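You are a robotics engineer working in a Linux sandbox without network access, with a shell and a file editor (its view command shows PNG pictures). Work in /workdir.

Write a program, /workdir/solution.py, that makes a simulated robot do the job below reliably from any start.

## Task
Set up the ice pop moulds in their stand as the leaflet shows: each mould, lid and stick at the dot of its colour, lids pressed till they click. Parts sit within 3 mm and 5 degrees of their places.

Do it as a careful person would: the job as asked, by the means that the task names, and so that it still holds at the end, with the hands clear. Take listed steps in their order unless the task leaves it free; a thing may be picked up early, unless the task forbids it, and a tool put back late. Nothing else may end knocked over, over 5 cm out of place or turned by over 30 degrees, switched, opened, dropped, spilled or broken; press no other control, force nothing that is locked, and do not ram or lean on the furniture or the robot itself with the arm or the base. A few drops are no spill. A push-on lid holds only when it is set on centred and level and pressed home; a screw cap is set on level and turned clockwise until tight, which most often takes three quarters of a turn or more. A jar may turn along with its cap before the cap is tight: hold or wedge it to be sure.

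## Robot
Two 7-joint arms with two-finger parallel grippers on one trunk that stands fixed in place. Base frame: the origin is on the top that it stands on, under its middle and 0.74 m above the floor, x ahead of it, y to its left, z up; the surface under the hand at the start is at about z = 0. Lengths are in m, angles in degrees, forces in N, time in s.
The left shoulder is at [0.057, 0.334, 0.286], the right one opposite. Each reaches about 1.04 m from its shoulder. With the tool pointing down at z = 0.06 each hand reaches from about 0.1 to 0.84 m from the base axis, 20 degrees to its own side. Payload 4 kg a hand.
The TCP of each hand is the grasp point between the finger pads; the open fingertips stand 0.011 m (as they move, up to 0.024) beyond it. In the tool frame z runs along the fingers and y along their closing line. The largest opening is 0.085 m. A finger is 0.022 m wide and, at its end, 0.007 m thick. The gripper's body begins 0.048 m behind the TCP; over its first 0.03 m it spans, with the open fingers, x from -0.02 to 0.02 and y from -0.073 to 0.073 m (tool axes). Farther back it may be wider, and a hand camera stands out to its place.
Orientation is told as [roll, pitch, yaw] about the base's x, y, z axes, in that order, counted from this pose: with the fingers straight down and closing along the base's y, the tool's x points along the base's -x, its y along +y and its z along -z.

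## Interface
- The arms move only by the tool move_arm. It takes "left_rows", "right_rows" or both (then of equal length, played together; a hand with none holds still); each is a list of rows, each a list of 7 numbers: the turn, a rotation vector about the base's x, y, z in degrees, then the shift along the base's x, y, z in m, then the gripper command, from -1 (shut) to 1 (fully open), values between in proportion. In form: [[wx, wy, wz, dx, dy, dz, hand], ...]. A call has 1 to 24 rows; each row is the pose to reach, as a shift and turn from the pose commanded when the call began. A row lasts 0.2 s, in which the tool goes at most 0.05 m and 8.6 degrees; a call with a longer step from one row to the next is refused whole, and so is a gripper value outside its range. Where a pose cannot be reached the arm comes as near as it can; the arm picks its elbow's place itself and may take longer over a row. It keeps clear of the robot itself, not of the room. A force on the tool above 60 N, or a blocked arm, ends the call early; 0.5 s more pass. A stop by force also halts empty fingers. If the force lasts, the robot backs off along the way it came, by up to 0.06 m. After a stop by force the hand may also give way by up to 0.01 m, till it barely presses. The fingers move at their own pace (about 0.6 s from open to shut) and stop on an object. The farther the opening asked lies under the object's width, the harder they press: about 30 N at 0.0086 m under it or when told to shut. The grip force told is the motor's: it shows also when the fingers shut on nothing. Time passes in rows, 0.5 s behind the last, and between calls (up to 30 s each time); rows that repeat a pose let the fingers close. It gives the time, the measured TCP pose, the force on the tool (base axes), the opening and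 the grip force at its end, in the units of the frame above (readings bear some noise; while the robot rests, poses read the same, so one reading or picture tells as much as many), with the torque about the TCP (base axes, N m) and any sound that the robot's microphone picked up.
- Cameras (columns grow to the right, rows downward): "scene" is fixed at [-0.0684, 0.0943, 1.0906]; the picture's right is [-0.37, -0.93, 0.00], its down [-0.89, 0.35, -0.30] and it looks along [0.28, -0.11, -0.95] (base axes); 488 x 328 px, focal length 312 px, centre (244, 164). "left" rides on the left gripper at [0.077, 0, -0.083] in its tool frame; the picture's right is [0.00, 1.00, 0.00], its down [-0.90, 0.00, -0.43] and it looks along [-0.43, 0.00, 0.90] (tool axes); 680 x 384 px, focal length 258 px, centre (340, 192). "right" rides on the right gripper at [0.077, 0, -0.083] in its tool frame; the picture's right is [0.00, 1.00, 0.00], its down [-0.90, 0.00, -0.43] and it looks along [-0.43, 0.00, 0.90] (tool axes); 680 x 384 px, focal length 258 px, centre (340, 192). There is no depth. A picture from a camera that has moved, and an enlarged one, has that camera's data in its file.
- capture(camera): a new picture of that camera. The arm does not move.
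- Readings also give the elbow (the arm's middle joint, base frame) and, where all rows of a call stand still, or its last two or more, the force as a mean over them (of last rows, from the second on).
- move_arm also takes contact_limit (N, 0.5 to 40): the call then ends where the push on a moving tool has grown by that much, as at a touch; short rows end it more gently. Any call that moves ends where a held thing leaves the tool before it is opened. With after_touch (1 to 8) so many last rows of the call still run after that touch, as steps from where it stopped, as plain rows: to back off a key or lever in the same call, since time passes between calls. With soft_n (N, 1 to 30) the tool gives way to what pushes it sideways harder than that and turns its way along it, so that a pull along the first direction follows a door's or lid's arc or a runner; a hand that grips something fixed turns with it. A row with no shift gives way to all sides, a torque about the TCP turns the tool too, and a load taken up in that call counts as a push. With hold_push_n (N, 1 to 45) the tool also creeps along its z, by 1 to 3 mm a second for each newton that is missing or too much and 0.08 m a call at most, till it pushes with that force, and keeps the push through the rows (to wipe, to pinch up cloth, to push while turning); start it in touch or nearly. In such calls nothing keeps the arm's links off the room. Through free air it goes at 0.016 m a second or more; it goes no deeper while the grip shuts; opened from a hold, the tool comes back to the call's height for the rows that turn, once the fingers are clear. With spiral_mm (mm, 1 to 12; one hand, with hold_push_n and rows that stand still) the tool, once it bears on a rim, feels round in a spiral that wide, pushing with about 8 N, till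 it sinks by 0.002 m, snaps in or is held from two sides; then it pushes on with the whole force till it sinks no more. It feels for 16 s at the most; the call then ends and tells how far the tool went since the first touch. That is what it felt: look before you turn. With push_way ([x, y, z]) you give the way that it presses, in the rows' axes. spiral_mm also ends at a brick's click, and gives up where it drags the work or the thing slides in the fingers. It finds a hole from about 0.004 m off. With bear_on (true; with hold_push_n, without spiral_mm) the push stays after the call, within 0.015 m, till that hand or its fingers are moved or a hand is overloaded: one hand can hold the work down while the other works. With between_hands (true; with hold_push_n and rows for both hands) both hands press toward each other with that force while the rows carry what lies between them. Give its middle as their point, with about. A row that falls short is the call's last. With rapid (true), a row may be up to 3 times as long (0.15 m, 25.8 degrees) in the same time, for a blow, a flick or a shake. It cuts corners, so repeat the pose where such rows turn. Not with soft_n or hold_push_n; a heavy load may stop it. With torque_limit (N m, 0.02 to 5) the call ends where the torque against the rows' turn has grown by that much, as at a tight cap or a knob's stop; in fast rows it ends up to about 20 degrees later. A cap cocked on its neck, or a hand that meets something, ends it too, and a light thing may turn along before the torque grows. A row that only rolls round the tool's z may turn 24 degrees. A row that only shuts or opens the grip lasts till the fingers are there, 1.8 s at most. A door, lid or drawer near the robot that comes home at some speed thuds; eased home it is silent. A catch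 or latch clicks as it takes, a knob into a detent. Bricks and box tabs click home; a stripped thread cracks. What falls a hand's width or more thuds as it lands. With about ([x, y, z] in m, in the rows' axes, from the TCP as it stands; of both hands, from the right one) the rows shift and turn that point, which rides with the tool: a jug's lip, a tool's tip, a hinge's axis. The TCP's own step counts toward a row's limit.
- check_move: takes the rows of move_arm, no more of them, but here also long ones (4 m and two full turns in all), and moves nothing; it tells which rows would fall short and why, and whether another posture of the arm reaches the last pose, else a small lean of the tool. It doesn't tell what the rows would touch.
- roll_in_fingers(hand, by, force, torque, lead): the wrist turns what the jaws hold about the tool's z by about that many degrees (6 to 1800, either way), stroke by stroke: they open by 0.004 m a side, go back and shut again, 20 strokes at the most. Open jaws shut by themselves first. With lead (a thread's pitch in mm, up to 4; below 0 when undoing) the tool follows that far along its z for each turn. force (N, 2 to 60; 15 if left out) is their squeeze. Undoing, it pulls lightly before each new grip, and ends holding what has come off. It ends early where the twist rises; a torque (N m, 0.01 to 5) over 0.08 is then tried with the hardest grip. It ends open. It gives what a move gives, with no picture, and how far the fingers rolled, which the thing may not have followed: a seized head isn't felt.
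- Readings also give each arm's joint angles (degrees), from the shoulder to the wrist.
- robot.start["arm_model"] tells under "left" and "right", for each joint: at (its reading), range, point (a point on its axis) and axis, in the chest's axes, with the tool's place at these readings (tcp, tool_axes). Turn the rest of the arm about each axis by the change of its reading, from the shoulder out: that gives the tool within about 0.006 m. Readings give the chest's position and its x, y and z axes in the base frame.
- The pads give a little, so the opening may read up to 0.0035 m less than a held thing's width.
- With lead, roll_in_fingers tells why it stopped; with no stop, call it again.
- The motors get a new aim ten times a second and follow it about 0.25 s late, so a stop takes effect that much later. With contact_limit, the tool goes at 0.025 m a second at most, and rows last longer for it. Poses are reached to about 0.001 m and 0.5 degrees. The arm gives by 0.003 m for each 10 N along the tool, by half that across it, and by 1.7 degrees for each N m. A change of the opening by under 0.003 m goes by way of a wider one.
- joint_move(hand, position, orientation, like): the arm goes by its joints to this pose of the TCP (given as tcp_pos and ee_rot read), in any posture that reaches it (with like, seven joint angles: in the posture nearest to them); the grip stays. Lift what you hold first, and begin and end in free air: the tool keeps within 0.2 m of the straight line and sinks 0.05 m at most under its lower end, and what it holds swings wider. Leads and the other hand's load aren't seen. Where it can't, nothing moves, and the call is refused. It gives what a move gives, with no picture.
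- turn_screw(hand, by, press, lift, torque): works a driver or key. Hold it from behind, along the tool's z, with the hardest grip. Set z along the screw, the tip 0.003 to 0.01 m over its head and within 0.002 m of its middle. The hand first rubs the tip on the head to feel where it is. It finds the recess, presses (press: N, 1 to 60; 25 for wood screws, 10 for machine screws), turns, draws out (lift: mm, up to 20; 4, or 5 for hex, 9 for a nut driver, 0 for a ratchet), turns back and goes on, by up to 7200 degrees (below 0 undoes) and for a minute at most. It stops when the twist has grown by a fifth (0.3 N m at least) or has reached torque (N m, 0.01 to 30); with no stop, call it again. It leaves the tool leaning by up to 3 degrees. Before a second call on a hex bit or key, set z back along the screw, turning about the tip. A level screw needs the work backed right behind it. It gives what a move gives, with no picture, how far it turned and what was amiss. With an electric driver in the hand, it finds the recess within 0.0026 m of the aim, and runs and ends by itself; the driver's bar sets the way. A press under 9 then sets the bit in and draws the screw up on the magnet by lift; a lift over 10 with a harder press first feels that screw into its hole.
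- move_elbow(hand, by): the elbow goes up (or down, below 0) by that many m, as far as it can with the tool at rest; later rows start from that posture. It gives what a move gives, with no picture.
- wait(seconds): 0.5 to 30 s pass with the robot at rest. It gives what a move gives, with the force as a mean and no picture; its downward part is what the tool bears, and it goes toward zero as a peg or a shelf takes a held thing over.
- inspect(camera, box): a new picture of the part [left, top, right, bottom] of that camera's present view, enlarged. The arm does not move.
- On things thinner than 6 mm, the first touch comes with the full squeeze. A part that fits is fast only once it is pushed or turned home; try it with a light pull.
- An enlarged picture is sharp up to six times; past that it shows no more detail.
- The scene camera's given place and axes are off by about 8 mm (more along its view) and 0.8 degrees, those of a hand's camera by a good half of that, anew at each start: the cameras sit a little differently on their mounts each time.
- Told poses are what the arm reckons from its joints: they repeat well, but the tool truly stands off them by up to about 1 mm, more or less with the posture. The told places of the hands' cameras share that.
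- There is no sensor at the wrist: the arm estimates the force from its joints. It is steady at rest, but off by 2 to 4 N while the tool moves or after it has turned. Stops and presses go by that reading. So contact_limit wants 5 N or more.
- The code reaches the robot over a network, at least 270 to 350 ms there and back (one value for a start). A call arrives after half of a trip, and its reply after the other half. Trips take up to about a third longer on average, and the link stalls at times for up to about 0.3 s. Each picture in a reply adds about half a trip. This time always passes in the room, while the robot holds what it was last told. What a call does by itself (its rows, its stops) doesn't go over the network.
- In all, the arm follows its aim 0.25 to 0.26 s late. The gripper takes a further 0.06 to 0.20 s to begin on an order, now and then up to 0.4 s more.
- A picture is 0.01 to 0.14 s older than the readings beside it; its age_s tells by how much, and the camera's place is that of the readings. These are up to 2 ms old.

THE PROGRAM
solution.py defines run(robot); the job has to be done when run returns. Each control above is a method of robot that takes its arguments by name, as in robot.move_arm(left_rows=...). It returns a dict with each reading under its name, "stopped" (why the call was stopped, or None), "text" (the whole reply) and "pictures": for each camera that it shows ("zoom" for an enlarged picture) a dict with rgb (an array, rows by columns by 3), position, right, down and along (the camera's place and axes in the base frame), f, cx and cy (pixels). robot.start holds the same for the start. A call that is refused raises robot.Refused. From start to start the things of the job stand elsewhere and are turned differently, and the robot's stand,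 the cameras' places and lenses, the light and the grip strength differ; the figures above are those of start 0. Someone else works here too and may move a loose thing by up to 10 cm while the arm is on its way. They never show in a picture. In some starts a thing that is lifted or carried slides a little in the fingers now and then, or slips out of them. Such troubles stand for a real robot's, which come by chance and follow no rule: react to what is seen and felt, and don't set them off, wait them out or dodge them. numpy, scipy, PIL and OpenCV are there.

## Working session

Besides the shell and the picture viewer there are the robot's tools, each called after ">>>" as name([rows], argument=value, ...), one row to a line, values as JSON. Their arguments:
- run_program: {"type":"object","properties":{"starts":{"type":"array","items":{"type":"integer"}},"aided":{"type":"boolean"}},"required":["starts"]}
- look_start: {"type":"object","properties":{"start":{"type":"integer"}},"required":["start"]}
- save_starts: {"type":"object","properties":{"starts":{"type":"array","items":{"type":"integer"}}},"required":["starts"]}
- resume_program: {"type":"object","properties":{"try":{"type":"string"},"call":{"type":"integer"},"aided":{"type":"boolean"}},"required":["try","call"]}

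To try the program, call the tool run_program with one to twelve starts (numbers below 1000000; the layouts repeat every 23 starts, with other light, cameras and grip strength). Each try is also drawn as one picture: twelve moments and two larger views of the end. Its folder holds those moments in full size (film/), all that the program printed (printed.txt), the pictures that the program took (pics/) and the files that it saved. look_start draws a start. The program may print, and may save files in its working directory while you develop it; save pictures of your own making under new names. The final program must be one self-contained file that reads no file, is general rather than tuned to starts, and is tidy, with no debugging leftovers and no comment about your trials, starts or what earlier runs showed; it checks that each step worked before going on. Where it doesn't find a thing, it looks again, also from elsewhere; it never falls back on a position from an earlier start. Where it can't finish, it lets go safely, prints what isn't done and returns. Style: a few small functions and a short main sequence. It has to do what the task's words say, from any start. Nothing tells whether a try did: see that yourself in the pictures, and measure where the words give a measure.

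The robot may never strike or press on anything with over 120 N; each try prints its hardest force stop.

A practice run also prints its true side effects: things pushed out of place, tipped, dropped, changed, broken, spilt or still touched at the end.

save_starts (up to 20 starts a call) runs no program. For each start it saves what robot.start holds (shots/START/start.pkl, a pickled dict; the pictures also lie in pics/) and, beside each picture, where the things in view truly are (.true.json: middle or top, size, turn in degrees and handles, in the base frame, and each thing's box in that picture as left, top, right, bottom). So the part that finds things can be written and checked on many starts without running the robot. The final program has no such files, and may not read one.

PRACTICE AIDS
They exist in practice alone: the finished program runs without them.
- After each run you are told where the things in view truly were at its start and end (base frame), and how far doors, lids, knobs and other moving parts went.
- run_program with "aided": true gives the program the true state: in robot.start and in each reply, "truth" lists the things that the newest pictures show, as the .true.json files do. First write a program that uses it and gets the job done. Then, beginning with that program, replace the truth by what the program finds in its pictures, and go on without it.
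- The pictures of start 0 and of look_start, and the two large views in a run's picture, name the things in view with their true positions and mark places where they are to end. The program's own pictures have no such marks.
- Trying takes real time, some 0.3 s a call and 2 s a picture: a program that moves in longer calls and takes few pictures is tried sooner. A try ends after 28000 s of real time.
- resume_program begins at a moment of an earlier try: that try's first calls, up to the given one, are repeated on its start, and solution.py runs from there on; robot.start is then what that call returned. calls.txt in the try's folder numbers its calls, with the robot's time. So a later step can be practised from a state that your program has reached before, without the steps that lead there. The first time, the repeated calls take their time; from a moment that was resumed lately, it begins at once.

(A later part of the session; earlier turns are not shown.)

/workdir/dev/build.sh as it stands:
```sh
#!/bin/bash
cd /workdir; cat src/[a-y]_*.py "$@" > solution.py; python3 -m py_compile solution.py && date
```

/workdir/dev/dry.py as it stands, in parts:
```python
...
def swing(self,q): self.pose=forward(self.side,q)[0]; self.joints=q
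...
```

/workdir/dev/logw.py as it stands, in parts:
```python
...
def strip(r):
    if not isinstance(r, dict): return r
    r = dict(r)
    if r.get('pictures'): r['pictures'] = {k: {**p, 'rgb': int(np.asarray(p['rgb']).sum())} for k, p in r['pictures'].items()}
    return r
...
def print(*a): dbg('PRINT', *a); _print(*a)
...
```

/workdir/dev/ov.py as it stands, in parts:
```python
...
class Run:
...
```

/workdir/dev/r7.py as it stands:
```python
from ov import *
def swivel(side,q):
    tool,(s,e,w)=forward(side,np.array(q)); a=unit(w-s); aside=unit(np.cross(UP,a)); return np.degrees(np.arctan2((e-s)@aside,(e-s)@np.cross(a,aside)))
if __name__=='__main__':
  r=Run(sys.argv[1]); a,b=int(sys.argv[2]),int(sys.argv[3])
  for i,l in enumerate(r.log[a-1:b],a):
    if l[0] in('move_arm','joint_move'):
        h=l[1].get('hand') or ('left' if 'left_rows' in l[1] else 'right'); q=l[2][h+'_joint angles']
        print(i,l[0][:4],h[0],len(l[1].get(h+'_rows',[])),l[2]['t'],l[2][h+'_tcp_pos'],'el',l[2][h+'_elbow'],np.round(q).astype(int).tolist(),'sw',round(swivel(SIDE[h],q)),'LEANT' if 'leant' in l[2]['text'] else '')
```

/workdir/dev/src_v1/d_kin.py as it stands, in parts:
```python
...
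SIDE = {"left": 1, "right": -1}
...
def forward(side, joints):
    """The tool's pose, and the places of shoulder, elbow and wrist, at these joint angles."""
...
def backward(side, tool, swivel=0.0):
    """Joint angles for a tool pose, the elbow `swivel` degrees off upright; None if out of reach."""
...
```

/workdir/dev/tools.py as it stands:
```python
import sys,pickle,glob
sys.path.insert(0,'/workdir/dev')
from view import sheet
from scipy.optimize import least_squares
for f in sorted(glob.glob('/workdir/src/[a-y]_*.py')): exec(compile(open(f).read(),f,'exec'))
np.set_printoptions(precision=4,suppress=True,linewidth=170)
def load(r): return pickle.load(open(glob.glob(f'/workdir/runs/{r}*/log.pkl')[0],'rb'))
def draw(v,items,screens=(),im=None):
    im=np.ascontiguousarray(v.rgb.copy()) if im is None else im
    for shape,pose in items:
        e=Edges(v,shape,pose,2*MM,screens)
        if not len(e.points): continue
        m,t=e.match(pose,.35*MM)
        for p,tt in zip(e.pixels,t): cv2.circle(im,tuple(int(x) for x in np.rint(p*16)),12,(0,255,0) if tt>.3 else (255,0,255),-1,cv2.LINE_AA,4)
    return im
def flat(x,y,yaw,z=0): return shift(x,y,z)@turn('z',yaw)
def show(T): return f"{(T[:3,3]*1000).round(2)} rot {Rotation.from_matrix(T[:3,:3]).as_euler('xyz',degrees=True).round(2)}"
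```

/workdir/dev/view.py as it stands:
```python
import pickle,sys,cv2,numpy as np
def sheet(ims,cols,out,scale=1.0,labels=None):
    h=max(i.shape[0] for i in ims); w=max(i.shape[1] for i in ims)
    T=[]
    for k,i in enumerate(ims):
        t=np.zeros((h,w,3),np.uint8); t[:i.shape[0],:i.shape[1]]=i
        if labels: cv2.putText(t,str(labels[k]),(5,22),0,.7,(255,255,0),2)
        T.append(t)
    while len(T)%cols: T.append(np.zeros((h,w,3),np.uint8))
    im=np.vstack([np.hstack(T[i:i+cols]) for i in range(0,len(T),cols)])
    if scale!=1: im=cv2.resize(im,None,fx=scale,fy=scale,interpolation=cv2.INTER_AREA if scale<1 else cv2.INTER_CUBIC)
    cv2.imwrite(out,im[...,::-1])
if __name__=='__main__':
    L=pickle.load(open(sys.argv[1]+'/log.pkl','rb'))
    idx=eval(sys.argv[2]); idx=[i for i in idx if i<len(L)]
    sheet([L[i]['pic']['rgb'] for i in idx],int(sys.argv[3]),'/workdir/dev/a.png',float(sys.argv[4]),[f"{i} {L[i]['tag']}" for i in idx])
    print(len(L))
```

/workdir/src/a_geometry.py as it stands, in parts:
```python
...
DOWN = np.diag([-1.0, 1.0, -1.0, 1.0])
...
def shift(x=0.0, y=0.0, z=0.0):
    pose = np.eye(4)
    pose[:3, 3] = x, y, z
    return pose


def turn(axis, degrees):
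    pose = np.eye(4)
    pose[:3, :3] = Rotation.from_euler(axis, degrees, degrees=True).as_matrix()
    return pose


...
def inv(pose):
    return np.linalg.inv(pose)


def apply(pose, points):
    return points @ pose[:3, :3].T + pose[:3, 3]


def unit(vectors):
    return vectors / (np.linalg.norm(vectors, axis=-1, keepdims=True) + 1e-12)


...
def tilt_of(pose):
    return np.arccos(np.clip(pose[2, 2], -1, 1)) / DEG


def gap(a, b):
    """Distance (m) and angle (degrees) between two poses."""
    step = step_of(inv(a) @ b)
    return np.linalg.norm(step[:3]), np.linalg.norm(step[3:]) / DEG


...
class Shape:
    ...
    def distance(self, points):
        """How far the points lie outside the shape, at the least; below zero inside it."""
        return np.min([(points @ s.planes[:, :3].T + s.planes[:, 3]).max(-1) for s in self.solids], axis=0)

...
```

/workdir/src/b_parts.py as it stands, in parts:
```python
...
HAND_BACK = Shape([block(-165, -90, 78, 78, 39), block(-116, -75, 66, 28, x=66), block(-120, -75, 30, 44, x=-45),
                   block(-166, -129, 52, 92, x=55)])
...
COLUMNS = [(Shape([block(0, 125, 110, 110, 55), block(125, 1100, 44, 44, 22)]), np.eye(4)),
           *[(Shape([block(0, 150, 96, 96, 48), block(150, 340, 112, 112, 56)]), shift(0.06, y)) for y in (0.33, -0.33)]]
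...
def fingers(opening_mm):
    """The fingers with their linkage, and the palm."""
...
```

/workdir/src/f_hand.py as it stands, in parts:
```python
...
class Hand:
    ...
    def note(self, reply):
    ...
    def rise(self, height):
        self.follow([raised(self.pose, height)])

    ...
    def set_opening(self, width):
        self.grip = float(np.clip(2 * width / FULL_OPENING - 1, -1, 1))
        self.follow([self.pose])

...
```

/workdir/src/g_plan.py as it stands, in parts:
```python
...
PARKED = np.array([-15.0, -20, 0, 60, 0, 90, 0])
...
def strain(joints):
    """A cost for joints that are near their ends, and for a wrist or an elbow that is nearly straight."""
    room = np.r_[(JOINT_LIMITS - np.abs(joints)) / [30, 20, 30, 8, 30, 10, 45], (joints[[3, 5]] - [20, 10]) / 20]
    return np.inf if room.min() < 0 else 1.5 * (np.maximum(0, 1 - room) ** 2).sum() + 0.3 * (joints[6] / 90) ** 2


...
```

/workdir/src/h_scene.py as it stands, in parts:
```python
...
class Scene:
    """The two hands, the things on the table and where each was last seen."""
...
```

```bash
cd /workdir/dev && cat > p1.py <<'E'
from tools import *
import re
D=pickle.load(open('../runs/014_start4/probe.pkl','rb'))
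out=[]
for kind,P,t in D:
    m=re.search(r'\(row (\d+): (the arm would[^;]*); short by ([\d.]+) m and ([\d.]+)',t)
    if not m: continue
    k=int(m[1])-1
    if k<9: print('early',kind,k,m[2]); continue
    d=unit(P[k-1][:3,3]-P[k][:3,3]); T=shift(*(d*float(m[3])))@P[k]
    q=backward(-1,T)
    col=[COLUMNS[1],COLUMNS[0],COLUMNS[2]][kind]
    def cl(pts): 
        loc=apply(inv(col[1]),pts); dd=col[0].distance(loc); i=dd.argmin(); return dd[i]*1000,pts[i]
    f,pf=cl(apply(T,fingers(40).skin)); b,pb=cl(apply(T,HAND_BACK.skin)); w,pw=cl(apply(T,np.array([[0,0,z] for z in np.linspace(-.31,-.17,8)])))
    p=pf if f<b else pb
    out.append((kind,m[2][-9:],round(f),round(b),round(w),np.round(apply(inv(T),p)*1000).astype(int).tolist(),round(p[2]*1000),round(tilt_of(T@DOWN)),m[4],t[t.rfind(';'):][:70].strip()))
for o in sorted(out,key=lambda o:(o[0],o[6])): print(*o)
E
python3 p1.py
```

```text
early 1 8 the arm would meet the robot's body
0 ot's body 4 39 109 [-14, -52, -13] 82 25 0.0 ; no clear posture reaches the last pose from here)
0 ot's body 1 32 95 [-19, -71, -82] 149 19 0.0 ; no clear posture reaches the last pose from here)
0 ot's body -3 4 69 [-19, -59, -37] 153 10 0.0 ; no clear posture reaches the last pose from here)
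0 ot's body -3 4 98 [11, -27, 23] 153 25 0.0 ; no clear posture reaches the last pose from here)
0 ot's body -3 40 107 [-20, -53, -23] 154 24 0.0 ; no clear posture reaches the last pose from here)
0 ot's body -1 47 119 [19, -53, -23] 158 29 0.0 ; no clear posture reaches the last pose from here)
0 ot's body -6 13 74 [20, -71, -82] 158 6 0.0 ; no clear posture reaches the last pose from here)
0 ot's body -6 27 74 [5, 71, -82] 161 6 0.0 ; no clear posture reaches the last pose from here)
0 ot's body 50 -10 108 [99, -14, -85] 167 16 0.0 ; no clear posture reaches the last pose from here)
0 ot's body -8 28 70 [-19, 71, -66] 182 3 0.0 ; no clear posture reaches the last pose from here)
0 other arm -6 7 86 [20, 53, -23] 191 17 0.0 ; no clear posture reaches the last pose from here)
0 ot's body -8 20 78 [20, -71, -66] 211 8 0.0 ; no clear posture reaches the last pose from here)
0 other arm 2 -4 81 [81, 46, -129] 211 16 0.0 ; no clear posture reaches the last pose from here)
0 other arm -6 11 70 [20, 71, -66] 212 3 0.0 ; no clear posture reaches the last pose from here)
0 other arm 34 -10 116 [99, -14, -75] 212 24 0.0 ; no clear posture reaches the last pose from here)
0 other arm -4 34 88 [-20, 71, -66] 217 12 0.0 ; no clear posture reaches the last pose from here)
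0 other arm -2 34 87 [10, 71, -66] 217 11 0.0 ; no clear posture reaches the last pose from here)
0 ot's body -5 37 107 [14, -52, -13] 224 24 0.0 ; no clear posture reaches the last pose from here)
0 other arm -3 36 93 [19, -71, -66] 230 14 0.0 ; no clear posture reaches the last pose from here)
0 other arm -5 21 94 [20, 53, -23] 247 19 0.0 ; no clear posture reaches the last pose from here)
0 other arm -3 44 116 [-14, -52, -13] 248 28 0.0 ; no clear posture reaches the last pose from here)
0 other arm 2 38 92 [19, 71, -66] 260 10 0.0 ; no clear posture reaches the last pose from here)
0 other arm 17 -3 96 [81, 46, -129] 261 16 0.0 ; no clear posture reaches the last pose from here)
0 other arm 21 -4 66 [-60, -22, -75] 264 5 0.0 ; no clear posture reaches the last pose from here)
0 other arm 82 6 112 [99, 7, -75] 265 5 0.0 ; no clear posture reaches the last pose from here)
0 other arm 6 42 94 [-20, -71, -66] 271 10 0.0 ; no clear posture reaches the last pose from here)
0 other arm 5 42 93 [-19, 71, -66] 288 9 0.0 ; no clear posture reaches the last pose from here)
0 ot's body 6 -2 99 [81, -46, -129] 294 24 0.0 ; no clear posture reaches the last pose from here)
0 other arm 33 -5 125 [99, -7, -75] 294 26 0.0 ; no clear posture reaches the last pose from here)
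0 other arm 4 35 76 [-10, -71, -66] 300 0 0.0 ; no clear posture reaches the last pose from here)
0 other arm 8 -4 79 [81, -46, -129] 314 8 0.0 ; no clear posture reaches the last pose from here)
0 other arm 29 1 91 [99, 14, -75] 314 10 0.0 ; no clear posture reaches the last pose from here)
0 other arm 13 -18 99 [99, -14, -75] 321 22 0.0 ; no clear posture reaches the last pose from here)
0 other arm 55 1 95 [81, 46, -129] 329 1 0.0 ; no clear posture reaches the last pose from here)
0 other arm 3 1 88 [66, -14, -75] 341 23 0.0 ; no clear posture reaches the last pose from here)
0 other arm 32 5 93 [72, 46, -129] 345 9 0.0 ; no clear posture reaches the last pose from here)
1 ot's body -20 22 91 [11, -27, 23] 59 29 0.0 ; no clear posture reaches the last pose from here)
1 ot's body -22 27 103 [11, -27, 23] 65 25 0.0 ; no clear posture reaches the last pose from here)
1 ot's body -7 -1 79 [-20, -53, -23] 72 13 0.0 ; no clear posture reaches the last pose from here)
1 ot's body -7 0 91 [20, -53, -23] 86 11 0.0 ; no clear posture reaches the last pose from here)
1 ot's body -29 5 72 [-20, -65, -52] 92 0 0.0 ; no clear posture reaches the last pose from here)
1 ot's body -21 9 103 [-11, -23, 23] 92 24 0.0 ; no clear posture reaches the last pose from here)
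1 ot's body -29 20 65 [14, -52, -13] 93 3 0.0 ; no clear posture reaches the last pose from here)
1 ot's body -25 0 54 [8, -33, 16] 94 4 0.0 ; no clear posture reaches the last pose from here)
1 ot's body -29 4 62 [11, -27, 23] 96 9 0.0 ; no clear posture reaches the last pose from here)
1 ot's body -27 7 74 [-19, -65, -52] 98 3 0.0 ; no clear posture reaches the last pose from here)
1 ot's body -27 9 55 [-14, -47, -13] 98 5 0.0 ; no clear posture reaches the last pose from here)
1 ot's body -25 38 103 [0, -33, 16] 100 21 0.0 ; no clear posture reaches the last pose from here)
1 ot's body -25 6 49 [5, -33, 16] 100 3 0.0 ; no clear posture reaches the last pose from here)
1 ot's body 19 -13 82 [99, 14, -96] 144 3 0.0 ; no clear posture reaches the last pose from here)
1 ot's body -20 0 43 [10, -53, -23] 164 4 0.0 ; no clear posture reaches the last pose from here)
1 ot's body -7 -19 58 [66, 14, -75] 178 6 0.0 ; no clear posture reaches the last pose from here)
1 ot's body -10 -19 73 [79, -14, -85] 216 11 0.0 ; it does with the tool turned by [-11.0, 10.0, 2.0] degrees about the
1 ot's body -17 -20 50 [66, 14, -116] 221 7 0.0 ; it does with the tool turned by [30.0, 2.0, -3.0] degrees about the
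1 ot's body 8 -12 72 [81, -8, -129] 236 5 0.0 ; no clear posture reaches the last pose from here)
1 ot's body -20 -14 25 [0, -45, -62] 265 1 0.0 ; it does with the tool turned by [8.0, 13.0, 0.0] degrees about the b
1 ot's body -2 -17 49 [66, -14, -116] 269 8 0.0 ; it does with the tool turned by [-12.0, 9.0, 2.0] degrees about the
2 ot's body 9 25 120 [11, -27, 23] 30 30 0.0 ; no clear posture reaches the last pose from here)
2 ot's body 4 18 119 [-11, -27, 23] 31 34 0.0 ; no clear posture reaches the last pose from here)
2 ot's body 8 11 122 [11, -27, 23] 41 33 0.0 ; no clear posture reaches the last pose from here)
2 ot's body 9 32 142 [-11, -20, 23] 57 45 0.0 ; no clear posture reaches the last pose from here)
2 ot's body 8 40 123 [11, -27, 23] 64 31 0.0 ; no clear posture reaches the last pose from here)
2 ot's body 10 28 124 [-11, -27, 23] 76 32 0.0 ; no clear posture reaches the last pose from here)
2 ot's body 8 48 121 [-9, -52, -13] 79 29 0.0 ; no clear posture reaches the last pose from here)
2 ot's body 8 35 141 [-11, -27, 23] 86 40 0.0 ; no clear posture reaches the last pose from here)
2 ot's body 5 51 127 [14, -52, -13] 96 33 0.0 ; no clear posture reaches the last pose from here)
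2 ot's body 6 14 121 [-11, -20, 23] 100 36 0.0 ; no clear posture reaches the last pose from here)
2 ot's body 10 18 138 [11, -27, 23] 101 39 0.0 ; no clear posture reaches the last pose from here)
2 ot's body 11 16 138 [11, -27, 23] 122 38 0.0 ; no clear posture reaches the last pose from here)
2 ot's body 10 12 134 [11, -27, 23] 124 37 0.0 ; no clear posture reaches the last pose from here)
2 ot's body 5 69 158 [11, -27, 23] 145 44 0.0 ; no clear posture reaches the last pose from here)
2 ot's body 6 51 126 [10, -59, -37] 145 32 0.0 ; no clear posture reaches the last pose from here)
2 ot's body 3 48 138 [-11, -27, 23] 153 36 0.0 ; no clear posture reaches the last pose from here)
2 ot's body 3 68 156 [-8, -33, 16] 155 44 0.0 ; no clear posture reaches the last pose from here)
2 ot's body 2 15 119 [-11, 20, 23] 157 35 0.0 ; no clear posture reaches the last pose from here)
2 ot's body 2 30 135 [-11, 27, 23] 171 37 0.0 ; no clear posture reaches the last pose from here)
2 ot's body 1 32 142 [-11, -20, 23] 172 44 0.0 ; no clear posture reaches the last pose from here)
2 ot's body 2 42 122 [-14, -52, -13] 177 29 0.0 ; no clear posture reaches the last pose from here)
2 ot's body 3 39 123 [-11, -27, 23] 184 31 0.0 ; no clear posture reaches the last pose from here)
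2 ot's body 1 43 148 [-11, -27, 23] 188 42 0.0 ; no clear posture reaches the last pose from here)
2 ot's body 1 24 111 [-11, -27, 23] 189 26 0.0 ; no clear posture reaches the last pose from here)
2 ot's body -3 -2 97 [-11, -20, 23] 190 27 0.0 ; no clear posture reaches the last pose from here)
2 ot's body 3 29 124 [11, -27, 23] 192 31 0.0 ; no clear posture reaches the last pose from here)
2 ot's body -1 50 148 [-11, 27, 23] 193 42 0.0 ; no clear posture reaches the last pose from here)
2 ot's body -2 47 120 [-9, -52, -13] 193 29 0.0 ; no clear posture reaches the last pose from here)
2 ot's body 9 1 118 [99, -14, -75] 194 31 0.0 ; no clear posture reaches the last pose from here)
2 ot's body -4 8 113 [-11, -20, 23] 213 33 0.0 ; no clear posture reaches the last pose from here)
2 ot's body -7 1 103 [-11, 20, 23] 214 31 0.0 ; no clear posture reaches the last pose from here)
2 ot's body -7 31 140 [-11, 27, 23] 216 44 0.0 ; no clear posture reaches the last pose from here)
2 ot's body -5 25 120 [-11, -27, 23] 216 33 0.0 ; no clear posture reaches the last pose from here)
2 ot's body -6 56 138 [-11, -27, 23] 218 39 0.0 ; no clear posture reaches the last pose from here)
2 ot's body -3 65 148 [11, -27, 23] 223 43 0.0 ; no clear posture reaches the last pose from here)
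2 ot's body 14 -11 109 [99, -14, -75] 226 27 0.0 ; no clear posture reaches the last pose from here)
2 ot's body -2 32 135 [-11, -27, 23] 238 38 0.0 ; no clear posture reaches the last pose from here)
2 ot's body -5 40 111 [14, -52, -13] 278 28 0.0 ; no clear posture reaches the last pose from here)
2 ot's body -6 47 123 [9, -52, -13] 287 33 0.0 ; no clear posture reaches the last pose from here)
```

```bash
cd /workdir/dev && cat nv.py ov.py replay.py; python3 nv.py 013_start2 0 2000 "other arm" | head -8;  python3 nv.py 013_start3 0 2000 "other arm" | head
```

```text
import sys,re,glob
f=sorted(glob.glob(f'/workdir/runs/*{sys.argv[1]}/notes.txt'))[-1]
a,b=(int(sys.argv[2]),int(sys.argv[3])) if len(sys.argv)>3 else (0,10**9)
pat=sys.argv[4] if len(sys.argv)>4 else ''
for l in open(f):
    m=re.match(r'\[(\d+) ',l)
    if m and not a<=int(m[1])<=b: continue
    l=re.sub(r'''["'](left|right) joints allow[^"]*"(, )?''','',l.rstrip())
    l=l.replace('the force on the tool changed by as much as was asked; the commanded pose now lies on the row\'s line, as far along as the tool got','LIMIT').replace('stopped in ','')
    if re.search(r' None None \[\] ',l) and '-a' not in sys.argv: continue
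    if re.search(pat,l): print(l[:330])
from tools import *
class Run:
    def __init__(s,name):
        s.dir=sorted(glob.glob(f'/workdir/runs/*{name}'))[-1]; s.d=pickle.load(open(s.dir+'/log.pkl','rb')); s.log=s.d['log']
        fs=[f for f in sorted(glob.glob(s.dir+'/pics/*.png'),key=lambda f:int(f.split('/')[-1].split('_')[0])) if '/000_' not in f]
        idx=[i for i,l in enumerate(s.log) if l[0] in('capture','inspect') and isinstance(l[2],dict)]
        s.files=dict(zip(idx,fs)); s.complete=len(idx)==len(fs)
    def pic(s,i):
        p=dict(list(s.log[i][2]['pictures'].values())[0]); rgb=np.ascontiguousarray(cv2.imread(s.files[i])[...,::-1]); assert int(rgb.sum())==p['rgb'],'picture mismatch'; p['rgb']=rgb; return p
    def start(s):
        st=dict(s.d['start']); st['pictures']={k:{**p,'rgb':np.ascontiguousarray(cv2.imread(f'{s.dir}/pics/000_{k}.png')[...,::-1])} for k,p in st['pictures'].items()}; return st
    def overlay(s,n,gamma=.75):
        i=max(k for k in s.files if k<n); v=View(s.pic(i)); im=np.ascontiguousarray((255*(v.rgb/255.)**gamma).astype(np.uint8))
        for m,name,pose,share,cam in s.d['fits']:
            if m==i+1 and name!='other' and np.abs(cam-v.told).max()<.03: v.camera=cam; draw(v,[(globals()[name],pose)],im=im)
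        return im
if __name__=='__main__':
    r=Run(sys.argv[1]); ns=eval(sys.argv[2]); cols=int(sys.argv[3]) if len(sys.argv)>3 else 3
    if isinstance(ns,range): ns=[i+1 for i in r.files if i+1 in ns]
    sheet([r.overlay(n) for n in ns],cols,'/workdir/dev/a.png',float(sys.argv[4]) if len(sys.argv)>4 else 1.0,ns)
import tools
from ov import *
G=tools.__dict__
class Done(BaseException): pass
class Replay:
    class Refused(Exception): pass
    def __init__(s,run,stop=None): s.r=run; s.start=run.start(); s.i=0; s.stop=len(run.log) if stop is None else stop
    def __getattr__(s,name):
        def call(**kw):
            if s.i>=s.stop or s.r.log[s.i][0]!=name: raise Done(f'{s.i} {name}')
            rep=s.r.log[s.i][2]; s.i+=1
            if isinstance(rep,tuple): raise s.Refused(rep[1])
            rep=dict(rep)
            if name in('capture','inspect'): rep['pictures']={k:s.r.pic(s.i-1) for k in rep['pictures']}
            return rep
        return call
def replay(name,stop=None):
    """returns the locals of the frames at the stop, innermost last, by function name"""
    robot=Replay(Run(name),stop)
    try: G['run'](robot)
    except (Done,Exception) as e:
        print('stopped',robot.i,repr(e)); tb=e.__traceback__; fr={}
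        while tb: fr[tb.tb_frame.f_code.co_name]=dict(tb.tb_frame.f_locals); tb=tb.tb_next
        return fr
[129 t252]     right None None ['right hand out of reach, approached as far as the arm can: row 3 (row 3: the arm would meet the other arm; short by 0.008 m and 0.0 degrees)'] [0.1895, 0.2892, 0.2138] F [-3.0, -1.8, 0.5] w 0.0499
[131 t253]     right None None ['right hand out of reach, approached as far as the arm can: row 1 (row 1: the arm would meet the other arm; short by 0.009 m and 0.0 degrees)'] [0.1897, 0.2891, 0.2128] F [-2.9, -1.7, 0.5] w 0.0499
[133 t255]     right None None ['right hand out of reach, approached as far as the arm can: row 1 (row 1: the arm would meet the other arm; short by 0.007 m and 0.0 degrees)'] [0.1897, 0.2891, 0.2142] F [-2.8, -1.9, 0.3] w 0.0499
[135 t256]     right None None ['right hand out of reach, approached as far as the arm can: row 1 (row 1: the arm would meet the other arm; short by 0.009 m and 0.0 degrees)'] [0.1897, 0.2891, 0.2141] F [-2.8, -1.6, 0.0] w 0.0499
[137 t258]     right None None ['right hand out of reach, approached as far as the arm can: row 1 (row 1: the arm would meet the other arm; short by 0.007 m and 0.0 degrees)'] [0.1897, 0.2891, 0.2141] F [-2.6, -1.5, 0.2] w 0.0499
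[139 t259]     right None None ['right hand out of reach, approached as far as the arm can: row 1 (row 1: the arm would meet the other arm; short by 0.009 m and 0.0 degrees)'] [0.1897, 0.2891, 0.2141] F [-2.6, -1.4, -0.1] w 0.0499
[141 t261]     right None None ['right hand out of reach, approached as far as the arm can: row 1 (row 1: the arm would meet the other arm; short by 0.007 m and 0.0 degrees)'] [0.1897, 0.2891, 0.2141] F [-2.9, -1.7, 0.0] w 0.0499
[143 t262]     right None None ['right hand out of reach, approached as far as the arm can: row 1 (row 1: the arm would meet the other arm; short by 0.009 m and 0.0 degrees)'] [0.1897, 0.2891, 0.2141] F [-2.8, -1.6, 0.0] w 0.0499
[303 t533]     left None None ['left hand out of reach, approached as far as the arm can: row 2 (row 2: the arm would meet the other arm; short by 0.015 m and 0.0 degrees)'] [0.1486, -0.3162, 0.2909] F [-0.4, 1.2, 2.3] w 0.0275
[310 t542]     left None None ['left hand out of reach, approached as far as the arm can: row 2 (row 2: the arm would meet the other arm; short by 0.013 m and 0.0 degrees)'] [0.1496, -0.3163, 0.2886] F [-1.9, 1.6, 0.5] w 0.0275
[317 t550]     left None None ['left hand out of reach, approached as far as the arm can: row 2 (row 2: the arm would meet the other arm; short by 0.012 m and 0.0 degrees)'] [0.1495, -0.3155, 0.2881] F [-2.5, 1.0, 1.6] w 0.0275
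[324 t558]     left None None ['left hand out of reach, approached as far as the arm can: row 2 (row 2: the arm would meet the other arm; short by 0.015 m and 0.0 degrees)'] [0.1487, -0.3156, 0.2907] F [-2.0, 0.1, 1.3] w 0.0275
[331 t567]     left None None ['left hand out of reach, approached as far as the arm can: row 2 (row 2: the arm would meet the other arm; short by 0.013 m and 0.0 degrees)'] [0.1489, -0.3158, 0.2889] F [-0.4, -0.2, 2.3] w 0.0275
[338 t575]     left None None ['left hand out of reach, approached as far as the arm can: row 2 (row 2: the arm would meet the other arm; short by 0.016 m and 0.0 degrees)'] [0.1492, -0.3159, 0.2907] F [-0.6, 3.5, 1.7] w 0.0275
```

```bash
cd /workdir/dev && cat > p2.py <<'E'
from r7 import *
import glob
for f in sorted(glob.glob('../runs/013_*')):
    r=Run(f.split('/')[-1]); last={}; big=[]; mx=[]; ey=[]
    for i,l in enumerate(r.log,1):
        if l[0] in('move_arm','joint_move') and isinstance(l[2],dict):
            h=l[1].get('hand') or ('left' if 'left_rows' in l[1] else 'right'); q=np.array(l[2][h+'_joint angles']); s=swivel(SIDE[h],q)*SIDE[h]
            w=forward(SIDE[h],q)[1]; rad=np.linalg.norm((w[2]-w[0])[:2])
            if h in last and abs(s-last[h][0])>12 and rad>.1 : big.append(f"{i}{h[0]}:{last[h][0]:.0f}>{s:.0f}(j2 {last[h][1][1]:.0f}>{q[1]:.0f})")
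            last[h]=(s,q); mx.append(s if rad>.1 else 0); ey.append(abs(w[1][1]))
    print(f[-7:],'sw',np.percentile(mx,[0,10,50,90,100]).round(),'elbow y',round(max(ey),2),' '.join(big[:14]))
E
python3 p2.py
```

```text
_start1 sw [-24.   0.  11.  31.  41.] elbow y 0.41 13l:2>28(j2 14>37) 23r:2>29(j2 13>37) 105l:0>27(j2 2>31) 120r:3>19(j2 -20>36) 196l:-15>31(j2 -20>66) 219r:14>-6(j2 -21>14) 227r:-5>11(j2 13>36) 240l:-18>26(j2 -20>39) 280l:24>40(j2 32>68) 288l:41>27(j2 67>37) 323r:16>-4(j2 -21>19)
start10 sw [-28.  -2.   7.  21.  29.] elbow y 0.5 13l:2>28(j2 13>37) 23r:2>29(j2 14>37) 27r:29>15(j2 37>24) 77l:-10>16(j2 -20>24) 98l:25>0(j2 39>10) 105l:0>21(j2 1>29) 128r:15>1(j2 35>3) 205r:3>-26(j2 18>33) 215r:-27>0(j2 37>-0) 222r:1>24(j2 13>36) 225r:24>-4(j2 36>22) 234r:-6>9(j2 24>10) 312r:1>27(j2 14>37) 315r:27>6(j2 37>20)
start12 sw [-8.  0. 19. 38. 44.] elbow y 0.53 13l:2>28(j2 13>37) 23r:2>28(j2 14>37) 62l:-10>8(j2 -20>15) 74l:1>36(j2 3>41) 85r:-9>20(j2 -20>38) 92r:19>38(j2 32>31) 126r:36>16(j2 33>40) 133r:15>38(j2 36>40) 147l:-22>18(j2 -21>25) 175l:5>31(j2 6>32) 209r:-25>11(j2 -20>18) 231l:-24>39(j2 -20>60) 260r:-25>14(j2 -20>20) 280r:17>4(j2 22>16)
start15 sw [-13.  -4.  10.  26.  47.] elbow y 0.52 13l:2>28(j2 14>37) 23r:2>28(j2 14>37) 27r:28>11(j2 37>38) 61r:13>47(j2 14>33) 65r:47>15(j2 33>31) 77l:-8>26(j2 -20>46) 97l:25>39(j2 62>43) 104l:38>24(j2 38>57) 138r:-9>22(j2 -20>32) 145r:22>5(j2 26>9) 159l:-12>26(j2 -20>26) 160l:26>44(j2 26>47) 167l:46>28(j2 40>52) 168l:28>13(j2 52>56)
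_start2 sw [-30.   0.  16.  27.  33.] elbow y 0.39 13l:2>28(j2 14>37) 23r:2>27(j2 14>37) 63r:23>-0(j2 40>3) 67r:0>17(j2 3>28) 77r:18>3(j2 33>33) 100l:-10>5(j2 -20>12) 107l:2>32(j2 4>31)
_start3 sw [-24.   1.  16.  50.  70.] elbow y 0.49 13l:2>28(j2 14>37) 23r:2>28(j2 13>37) 62l:-9>11(j2 -20>19) 69l:7>49(j2 11>46) 70l:49>70(j2 46>58) 74l:69>5(j2 58>4) 111l:4>18(j2 4>19) 125r:-2>25(j2 -20>47) 132r:26>8(j2 43>9) 155r:18>1(j2 64>1) 168r:8>24(j2 11>67) 175r:23>3(j2 66>4) 189l:-10>29(j2 -20>55) 198l:30>6(j2 58>9)
_start4 sw [-31.   0.   8.  21.  44.] elbow y 0.47 13l:2>28(j2 14>37) 23r:2>28(j2 14>37) 55l:-8>16(j2 -20>27) 62l:14>-3(j2 20>33) 67l:-7>6(j2 35>11) 124r:-8>30(j2 -20>33) 125r:30>43(j2 33>48) 132r:43>12(j2 43>16) 146l:16>3(j2 -20>10) 153l:0>13(j2 1>31) 173l:1>15(j2 5>57) 195l:21>1(j2 60>15) 216r:-5>10(j2 21>22) 253l:30>-3(j2 -21>52)
_start5 sw [-16.   2.  18.  55.  63.] elbow y 0.62 13l:2>28(j2 14>37) 23r:2>27(j2 13>36) 28l:-11>19(j2 -20>32) 55l:16>2(j2 28>7) 62l:-1>18(j2 -3>35) 78r:-9>28(j2 -20>43) 129l:2>16(j2 5>35) 142l:17>2(j2 40>8) 178r:62>45(j2 67>37) 217r:72>50(j2 24>41) 320r:75>61(j2 24>44) 383r:58>33(j2 42>23) 394r:26>39(j2 20>37) 401r:38>17(j2 29>12)
_start7 sw [-24.  -2.   8.  31.  39.] elbow y 0.56 13l:2>27(j2 14>37) 23r:2>28(j2 13>37) 35r:19>-11(j2 24>-10) 36r:-11>3(j2 -10>3) 38r:3>17(j2 3>21) 115l:-10>16(j2 -20>23) 122l:12>38(j2 14>59) 136l:37>13(j2 62>21) 143l:9>39(j2 13>56) 158r:-8>32(j2 -20>47) 165r:31>4(j2 42>4) 200r:12>-1(j2 22>15) 224l:-18>32(j2 -20>48) 277r:-7>9(j2 12>16)
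_start9 sw [-18.   2.  19.  29.  60.] elbow y 0.56 13l:2>29(j2 13>37) 23r:2>28(j2 13>37) 55l:-11>11(j2 -20>14) 62l:2>20(j2 3>21) 83l:5>19(j2 6>24) 98l:20>-0(j2 29>9) 105l:0>24(j2 -0>35) 121r:-12>29(j2 -20>44) 149r:36>13(j2 65>10) 163r:20>33(j2 20>62) 170r:32>9(j2 60>9) 184r:16>4(j2 19>17) 192r:3>25(j2 15>30) 207r:32>-18(j2 34>-18)
```

```bash
cd /workdir/dev && cat > x2.py <<'E'

import pickle
def run(robot):
    sc=Scene(robot); out=[]
    for hand in sc.hands:
        hand.rise(0.4 - hand.pose[2, 3]); hand.set_opening(0.04)
    for hand in sorted(sc.hands, key=lambda h: -h.side * h.pose[1, 3]): hand.swing(PARKED)
    h=sc.hands[1]; rnd=np.random.default_rng(1)
    t=robot.wait(seconds=0.5)['t']
    for k in range(40):
        q=None
        while q is None or strain(q)>3:
            q=backward(-1,shift(rnd.uniform(.2,.55),rnd.uniform(-.45,.3),rnd.uniform(.33,.4))@turn('z',rnd.uniform(-180,180))@DOWN@turn('y',rnd.uniform(-20,20)))
        if k%4==3: q=h.joints+rnd.normal(size=7)*[3,2,0,2,2,2,5]
        pose = forward(-1, q)[0] @ DOWN; q0=h.joints
        mid=np.array([forward(-1,j)[0][:3,3] for j in np.linspace(q0,q,30)]); d=unit(mid[-1]-mid[0]); dev=np.linalg.norm(np.cross(mid-mid[0],d),axis=1).max(); sink=min(mid[0,2],mid[-1,2])-mid[:,2].min()
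        try:
            r=robot.joint_move(hand='right', position=pose[:3, 3].tolist(), orientation=Rotation.from_matrix(pose[:3, :3]).as_euler("xyz", degrees=True).tolist(), like=q.tolist())
        except robot.Refused as e: print('refused',e,round(dev,3),round(sink,3)); continue
        h.note(r); odd = [l for l in r['text'].split('\n') if not l.startswith(('t:', 'left', 'right_', 'chest', 'right joints allow', 'stops so far', 'hardest press')) and l.strip()]
        print(round(r['t']-t,2),np.round(q-q0).astype(int).tolist(),'len',round(np.linalg.norm(np.diff(mid,axis=0),axis=1).sum(),2),'dev',round(dev,3),round(sink,3),'err',np.abs(h.joints-q).max().round(1),np.round(gap(h.pose,pose@DOWN),4).tolist(),odd); t=r['t']
E
./build.sh dev/x2.py
```

```text
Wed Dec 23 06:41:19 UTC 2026
```

>>> run_program(starts=[4], aided=true)

```text
start 4: the program ran to its end; ended at 265 s after 47 calls; force stops 0; side effects: none; picture: runs/015_start4/film.png
truly, at the start (base frame, m): mould stand middle [0.228, -0.066, 0.043], turned -92.0 degrees; slotted plate middle [0.39, -0.08, 0.005], turned -90.0 degrees; red mould middle [0.383, 0.119, 0.042], turned 61.0 degrees; red stick middle [0.456, -0.462, 0.06], turned -99.0 degrees; orange mould middle [0.111, 0.056, 0.042], turned 160.0 degrees; orange stick middle [0.467, -0.388, 0.06], turned -99.0 degrees; yellow mould middle [0.36, 0.271, 0.042], turned -41.0 degrees; yellow stick middle [0.45, -0.495, 0.06], turned -99.0 degrees; green mould middle [0.08, 0.199, 0.042], turned -132.0 degrees; green stick middle [0.478, -0.315, 0.06], turned -99.0 degrees; blue mould middle [0.26, 0.157, 0.042], turned -45.0 degrees; blue stick middle [0.461, -0.425, 0.06], turned -99.0 degrees; purple mould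 middle [0.243, 0.319, 0.042], turned -60.0 degrees; purple stick middle [0.472, -0.352, 0.06], turned -99.0 degrees; red lid middle [0.28, -0.302, 0.011], turned -27.0 degrees; orange lid middle [0.385, -0.521, 0.011], turned 4.0 degrees
truly, at the end (base frame, m): mould stand middle [0.228, -0.066, 0.043], turned -92.0 degrees; slotted plate middle [0.39, -0.08, 0.005], turned -90.0 degrees; red mould middle [0.383, 0.119, 0.042], turned 61.0 degrees; red stick middle [0.456, -0.462, 0.06], turned -99.0 degrees; orange mould middle [0.111, 0.056, 0.042], turned 160.0 degrees; orange stick middle [0.467, -0.388, 0.06], turned -99.0 degrees; yellow mould middle [0.36, 0.271, 0.042], turned -41.0 degrees; yellow stick middle [0.45, -0.495, 0.06], turned -99.0 degrees; green mould middle [0.08, 0.199, 0.042], turned -132.0 degrees; green stick middle [0.478, -0.315, 0.06], turned -99.0 degrees; blue mould middle [0.26, 0.157, 0.042], turned -45.0 degrees; blue stick middle [0.461, -0.425, 0.06], turned -99.0 degrees; purple mould middle [0.243, 0.319, 0.042], turned -60.0 degrees; purple stick middle [0.472, -0.352, 0.06], turned -99.0 degrees; red lid middle [0.28, -0.302, 0.011], turned -27.0 degrees; orange lid middle [0.385, -0.521, 0.011], turned 4.0 degrees
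 0.0508] []
11.4 [18, 9, 2, -14, -21, 2, 208] len 0.21 dev 0.012 0.0 err 1.5 [0.0006, 0.269] []
1.2 [-1, 2, 0, -3, -2, 2, 3] len 0.02 dev 0.0 0.0 err 0.6 [0.0003, 0.2401] []
13.4 [-16, -17, 1, 24, -3, -18, -247] len 0.1 dev 0.006 0.0 err 0.8 [0.0004, 0.2634] []
2.3 [-6, 25, -1, -30, 7, 12, -10] len 0.17 dev 0.01 0.0 err 2.5 [0.0003, 0.2085] []
12.6 [12, 29, -2, -46, 0, 19, 232] len 0.21 dev 0.02 0.0 err 2.2 [0.0004, 0.3455] []
1.7 [-2, 1, 0, 1, 3, -3, -12] len 0.04 dev 0.0 0.0 err 0.3 [0.0005, 0.1526] []
3.4 [-1, -32, 2, 56, 3, -16, -33] len 0.26 dev 0.013 0.0 err 0.2 [0.0003, 0.1198] []
5.2 [0, -20, 0, 13, 2, -8, -84] len 0.07 dev 0.003 0.0 err 0.5 [0.0006, 0.3209] []
4.7 [18, 59, 0, -84, 0, 31, -34] len 0.4 dev 0.065 0.0 err 2.7 [0.0006, 0.1759] []
1.3 [0, 1, 0, 0, 1, 1, -6] len 0.01 dev 0.0 0.0 err 1.1 [0.0005, 0.179] []
6.6 [-36, -56, -4, 77, -10, -28, 113] len 0.41 dev 0.076 0.0 err 3.2 [0.0006, 0.4162] []
7.1 [17, 2, -3, 5, 0, 0, -121] len 0.11 dev 0.006 0.0 err 6.2 [0.0008, 0.2054] []
13.1 [9, 42, 5, -63, 9, 14, 241] len 0.33 dev 0.026 0.0 err 1.8 [0.0003, 0.2637] []
1.3 [1, -3, 0, -1, -2, 1, 7] len 0.04 dev 0.0 0.0 err 2.7 [0.0008, 0.2166] []
8.2 [-48, -4, 5, 18, -2, 5, -144] len 0.49 dev 0.058 0.0 err 2.0 [0.0003, 0.1249] []
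7.8 [-2, -15, -2, 20, -1, -15, 135] len 0.05 dev 0.003 0.0 err 2.7 [0.0005, 0.2028] []
2.1 [17, -25, 3, 26, -9, 9, -9] len 0.27 dev 0.018 0.0 err 1.6 [0.0003, 0.2084] []
1.2 [-2, 0, 0, 4, -2, -1, 3] len 0.02 dev 0.0 0.0 err 1.7 [0.0006, 0.3763] []
13.3 [-12, 19, 0, -19, 12, -11, -246] len 0.24 dev 0.012 0.0 err 0.5 [0.0004, 0.1909] []
11.6 [92, 36, 0, -54, 11, 14, 211] len 0.81 dev 0.17 0.0 err 0.2 [0.0007, 0.1151] []
6.2 [-65, -22, 0, 37, -13, 1, -104] len 0.58 dev 0.091 0.0 err 0.5 [0.0005, 0.2139] []
1.3 [1, -1, 0, 1, 1, -3, 4] len 0.01 dev 0.0 0.0 err 1.2 [0.0006, 0.1964] []
3.1 [52, -7, 1, 8, 3, -3, 22] len 0.34 dev 0.036 0.0 err 2.4 [0.0007, 0.147] []
6.6 [12, -4, 2, 2, 7, -20, 112] len 0.11 dev 0.008 0.0 err 3.5 [0.0004, 0.3402] []
4.4 [-7, 17, 3, -18, 6, 21, -66] len 0.13 dev 0.006 0.0 err 1.0 [0.0004, 0.28] []
1.2 [-3, 0, 0, 0, 0, 2, -5] len 0.03 dev 0.0 0.0 err 0.5 [0.0004, 0.3431] []
9.9 [-88, -35, 1, 37, -36, -15, -177] len 0.45 dev 0.063 0.0 err 3.5 [0.0003, 0.1297] []
7.2 [-6, -9, -3, 11, 16, -1, 126] len 0.12 dev 0.002 0.0 err 2.1 [0.0003, 0.2431] []
6.5 [81, 24, -2, -28, 4, 8, 110] len 0.44 dev 0.081 0.0 err 0.2 [0.0002, 0.2626] []
1.1 [3, -1, 0, -1, -2, -1, -1] len 0.03 dev 0.0 0.0 err 1.7 [0.0005, 0.1121] []
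```

```bash
cd /workdir/dev && python3 nv.py 013_start10 294 335 "" -a | cut -c1-260 | grep -v "^.* fit " ; python3 r7.py 013_start10 297 304; python3 - <<'E'
from ov import *
r=Run('013_start10'); l=r.log[301]; print(len(l[1].get('left_rows',l[1].get('right_rows'))),l[2]['text'][-600:])
E
for s in 1 2 3 4 5 7 9 10 12 15; do echo $s $(python3 nv.py 013_start$s 0 9999 "fit (LID|MOULD|STICK|PLATE) v1" | wc -l); done; grep -c . ../runs/013_start10/calls.txt
```

```text
[297 t537]     right 8.0 None [] [0.2853, -0.5541, 0.0354] F [-1.0, 0.1, 0.4] w 0.0281
[302 t547]     right None row 16 (right hand): the held thing left the tool; the commanded pose is now the measured one ['heard: thud'] [0.1633, -0.02, 0.1654] F [0.2, 0.0, 0.0] w 0.0
[302 t547] PRINT blue lid: the right hand was held up
[313 t568] locate blue lid [255.9, -70.7, 0.7] r[-0.0, 0.0, 65.3]
[313 t568] choose ==== blue lid right w14 o28 lean12 cost1.2 at [255.9, -70.7, 0.7] r[-0.0, 0.0, 65.3]
[318 t580]     right 8.0 None [] [0.2587, -0.0726, 0.0373] F [-0.8, -0.7, 1.5] w 0.0281
[325 t586] measure_load [4.4, 0.0, 37.3] r[168.2, -0.0, -90.0] q[41.0, 17.0, -22.0, 119.0, -7.0, 48.0, -74.0]
[326 t590]     right 8.0 None [] [0.1668, -0.0205, 0.1367] F [-1.5, 0.1, 1.2] w 0.014
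[327 t590] measure_load [4.4, 0.0, 37.3] r[168.2, -0.0, -89.9] q[43.0, 21.0, -22.0, 121.0, -6.0, 42.0, -75.0]
[328 t592]     right 8.0 row 1 (right hand): LIMIT ['heard: snap'] [0.1664, -0.0209, 0.1262] F [0.6, -0.5, 1.6] w 0.014
[329 t594]     right 17.5 row 1 (right hand): LIMIT [] [0.1665, -0.0207, 0.1262] F [-0.2, -0.7, -0.2] w 0.014
[333 t598] choose ==== purple lid right w14 o28 lean0 cost1.1 at [364.8, -349.2, -1.6] r[0.1, -0.1, -70.4]
297 move r 3 537.2 [0.2853, -0.5541, 0.0354] el [0.2341, -0.469, 0.643] [-37, 32, 10, 130, -16, 19, 9] sw 5 
299 move r 1 539.2 [0.2855, -0.5543, 0.0357] el [0.2341, -0.469, 0.643] [-37, 32, 10, 130, -16, 19, 9] sw 5 
300 move r 4 540.9 [0.2857, -0.5542, 0.0808] el [0.2031, -0.4319, 0.668] [-34, 24, 14, 129, -12, 28, 6] sw 6 
301 move r 3 542.4 [0.2854, -0.5541, 0.1612] el [0.1449, -0.384, 0.6939] [-29, 14, 19, 123, -6, 45, 0] sw 5 
302 move r 16 546.9 [0.1633, -0.02, 0.1654] el [0.1189, -0.2419, 0.6931] [59, 15, -15, 120, 5, 46, -93] sw -4 
304 move r 3 548.8 [0.1633, -0.0196, 0.2058] el [0.105, -0.268, 0.7001] [58, 11, -16, 116, 4, 54, -92] sw -3 
16 elbow: [-0.084, 0.376, 0.6789]
right_tcp_pos: [0.1633, -0.02, 0.1654]
right_ee_rot: [0.0, 0.1, 164.0]
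right_force: [0.2, 0.0, 0.0]
right_ft_torque: [0.09, 0.1, -0.03]
right_opening: 0.0
right_finger_force: 19.3
right_joint angles: [59.1, 14.8, -14.9, 119.9, 5.4, 45.9, -93.4]
right_elbow: [0.1189, -0.2419, 0.6931]
right joints allow a turn about the tool's z of: [90.0, -350.0]
chest position: [0.0001, -0.0001, 0.286]
chest axes: [[1.0, 0.0, 0.0], [0.0, 1.0, 0.0], [0.0, 0.0, 1.0]]
heard: thud
stopped in row 16 (right hand): the held thing left the tool; the commanded pose is now the measured one
1 234
2 27
3 137
4 185
5 223
7 243
9 175
10 219
12 162
15 280
460
```

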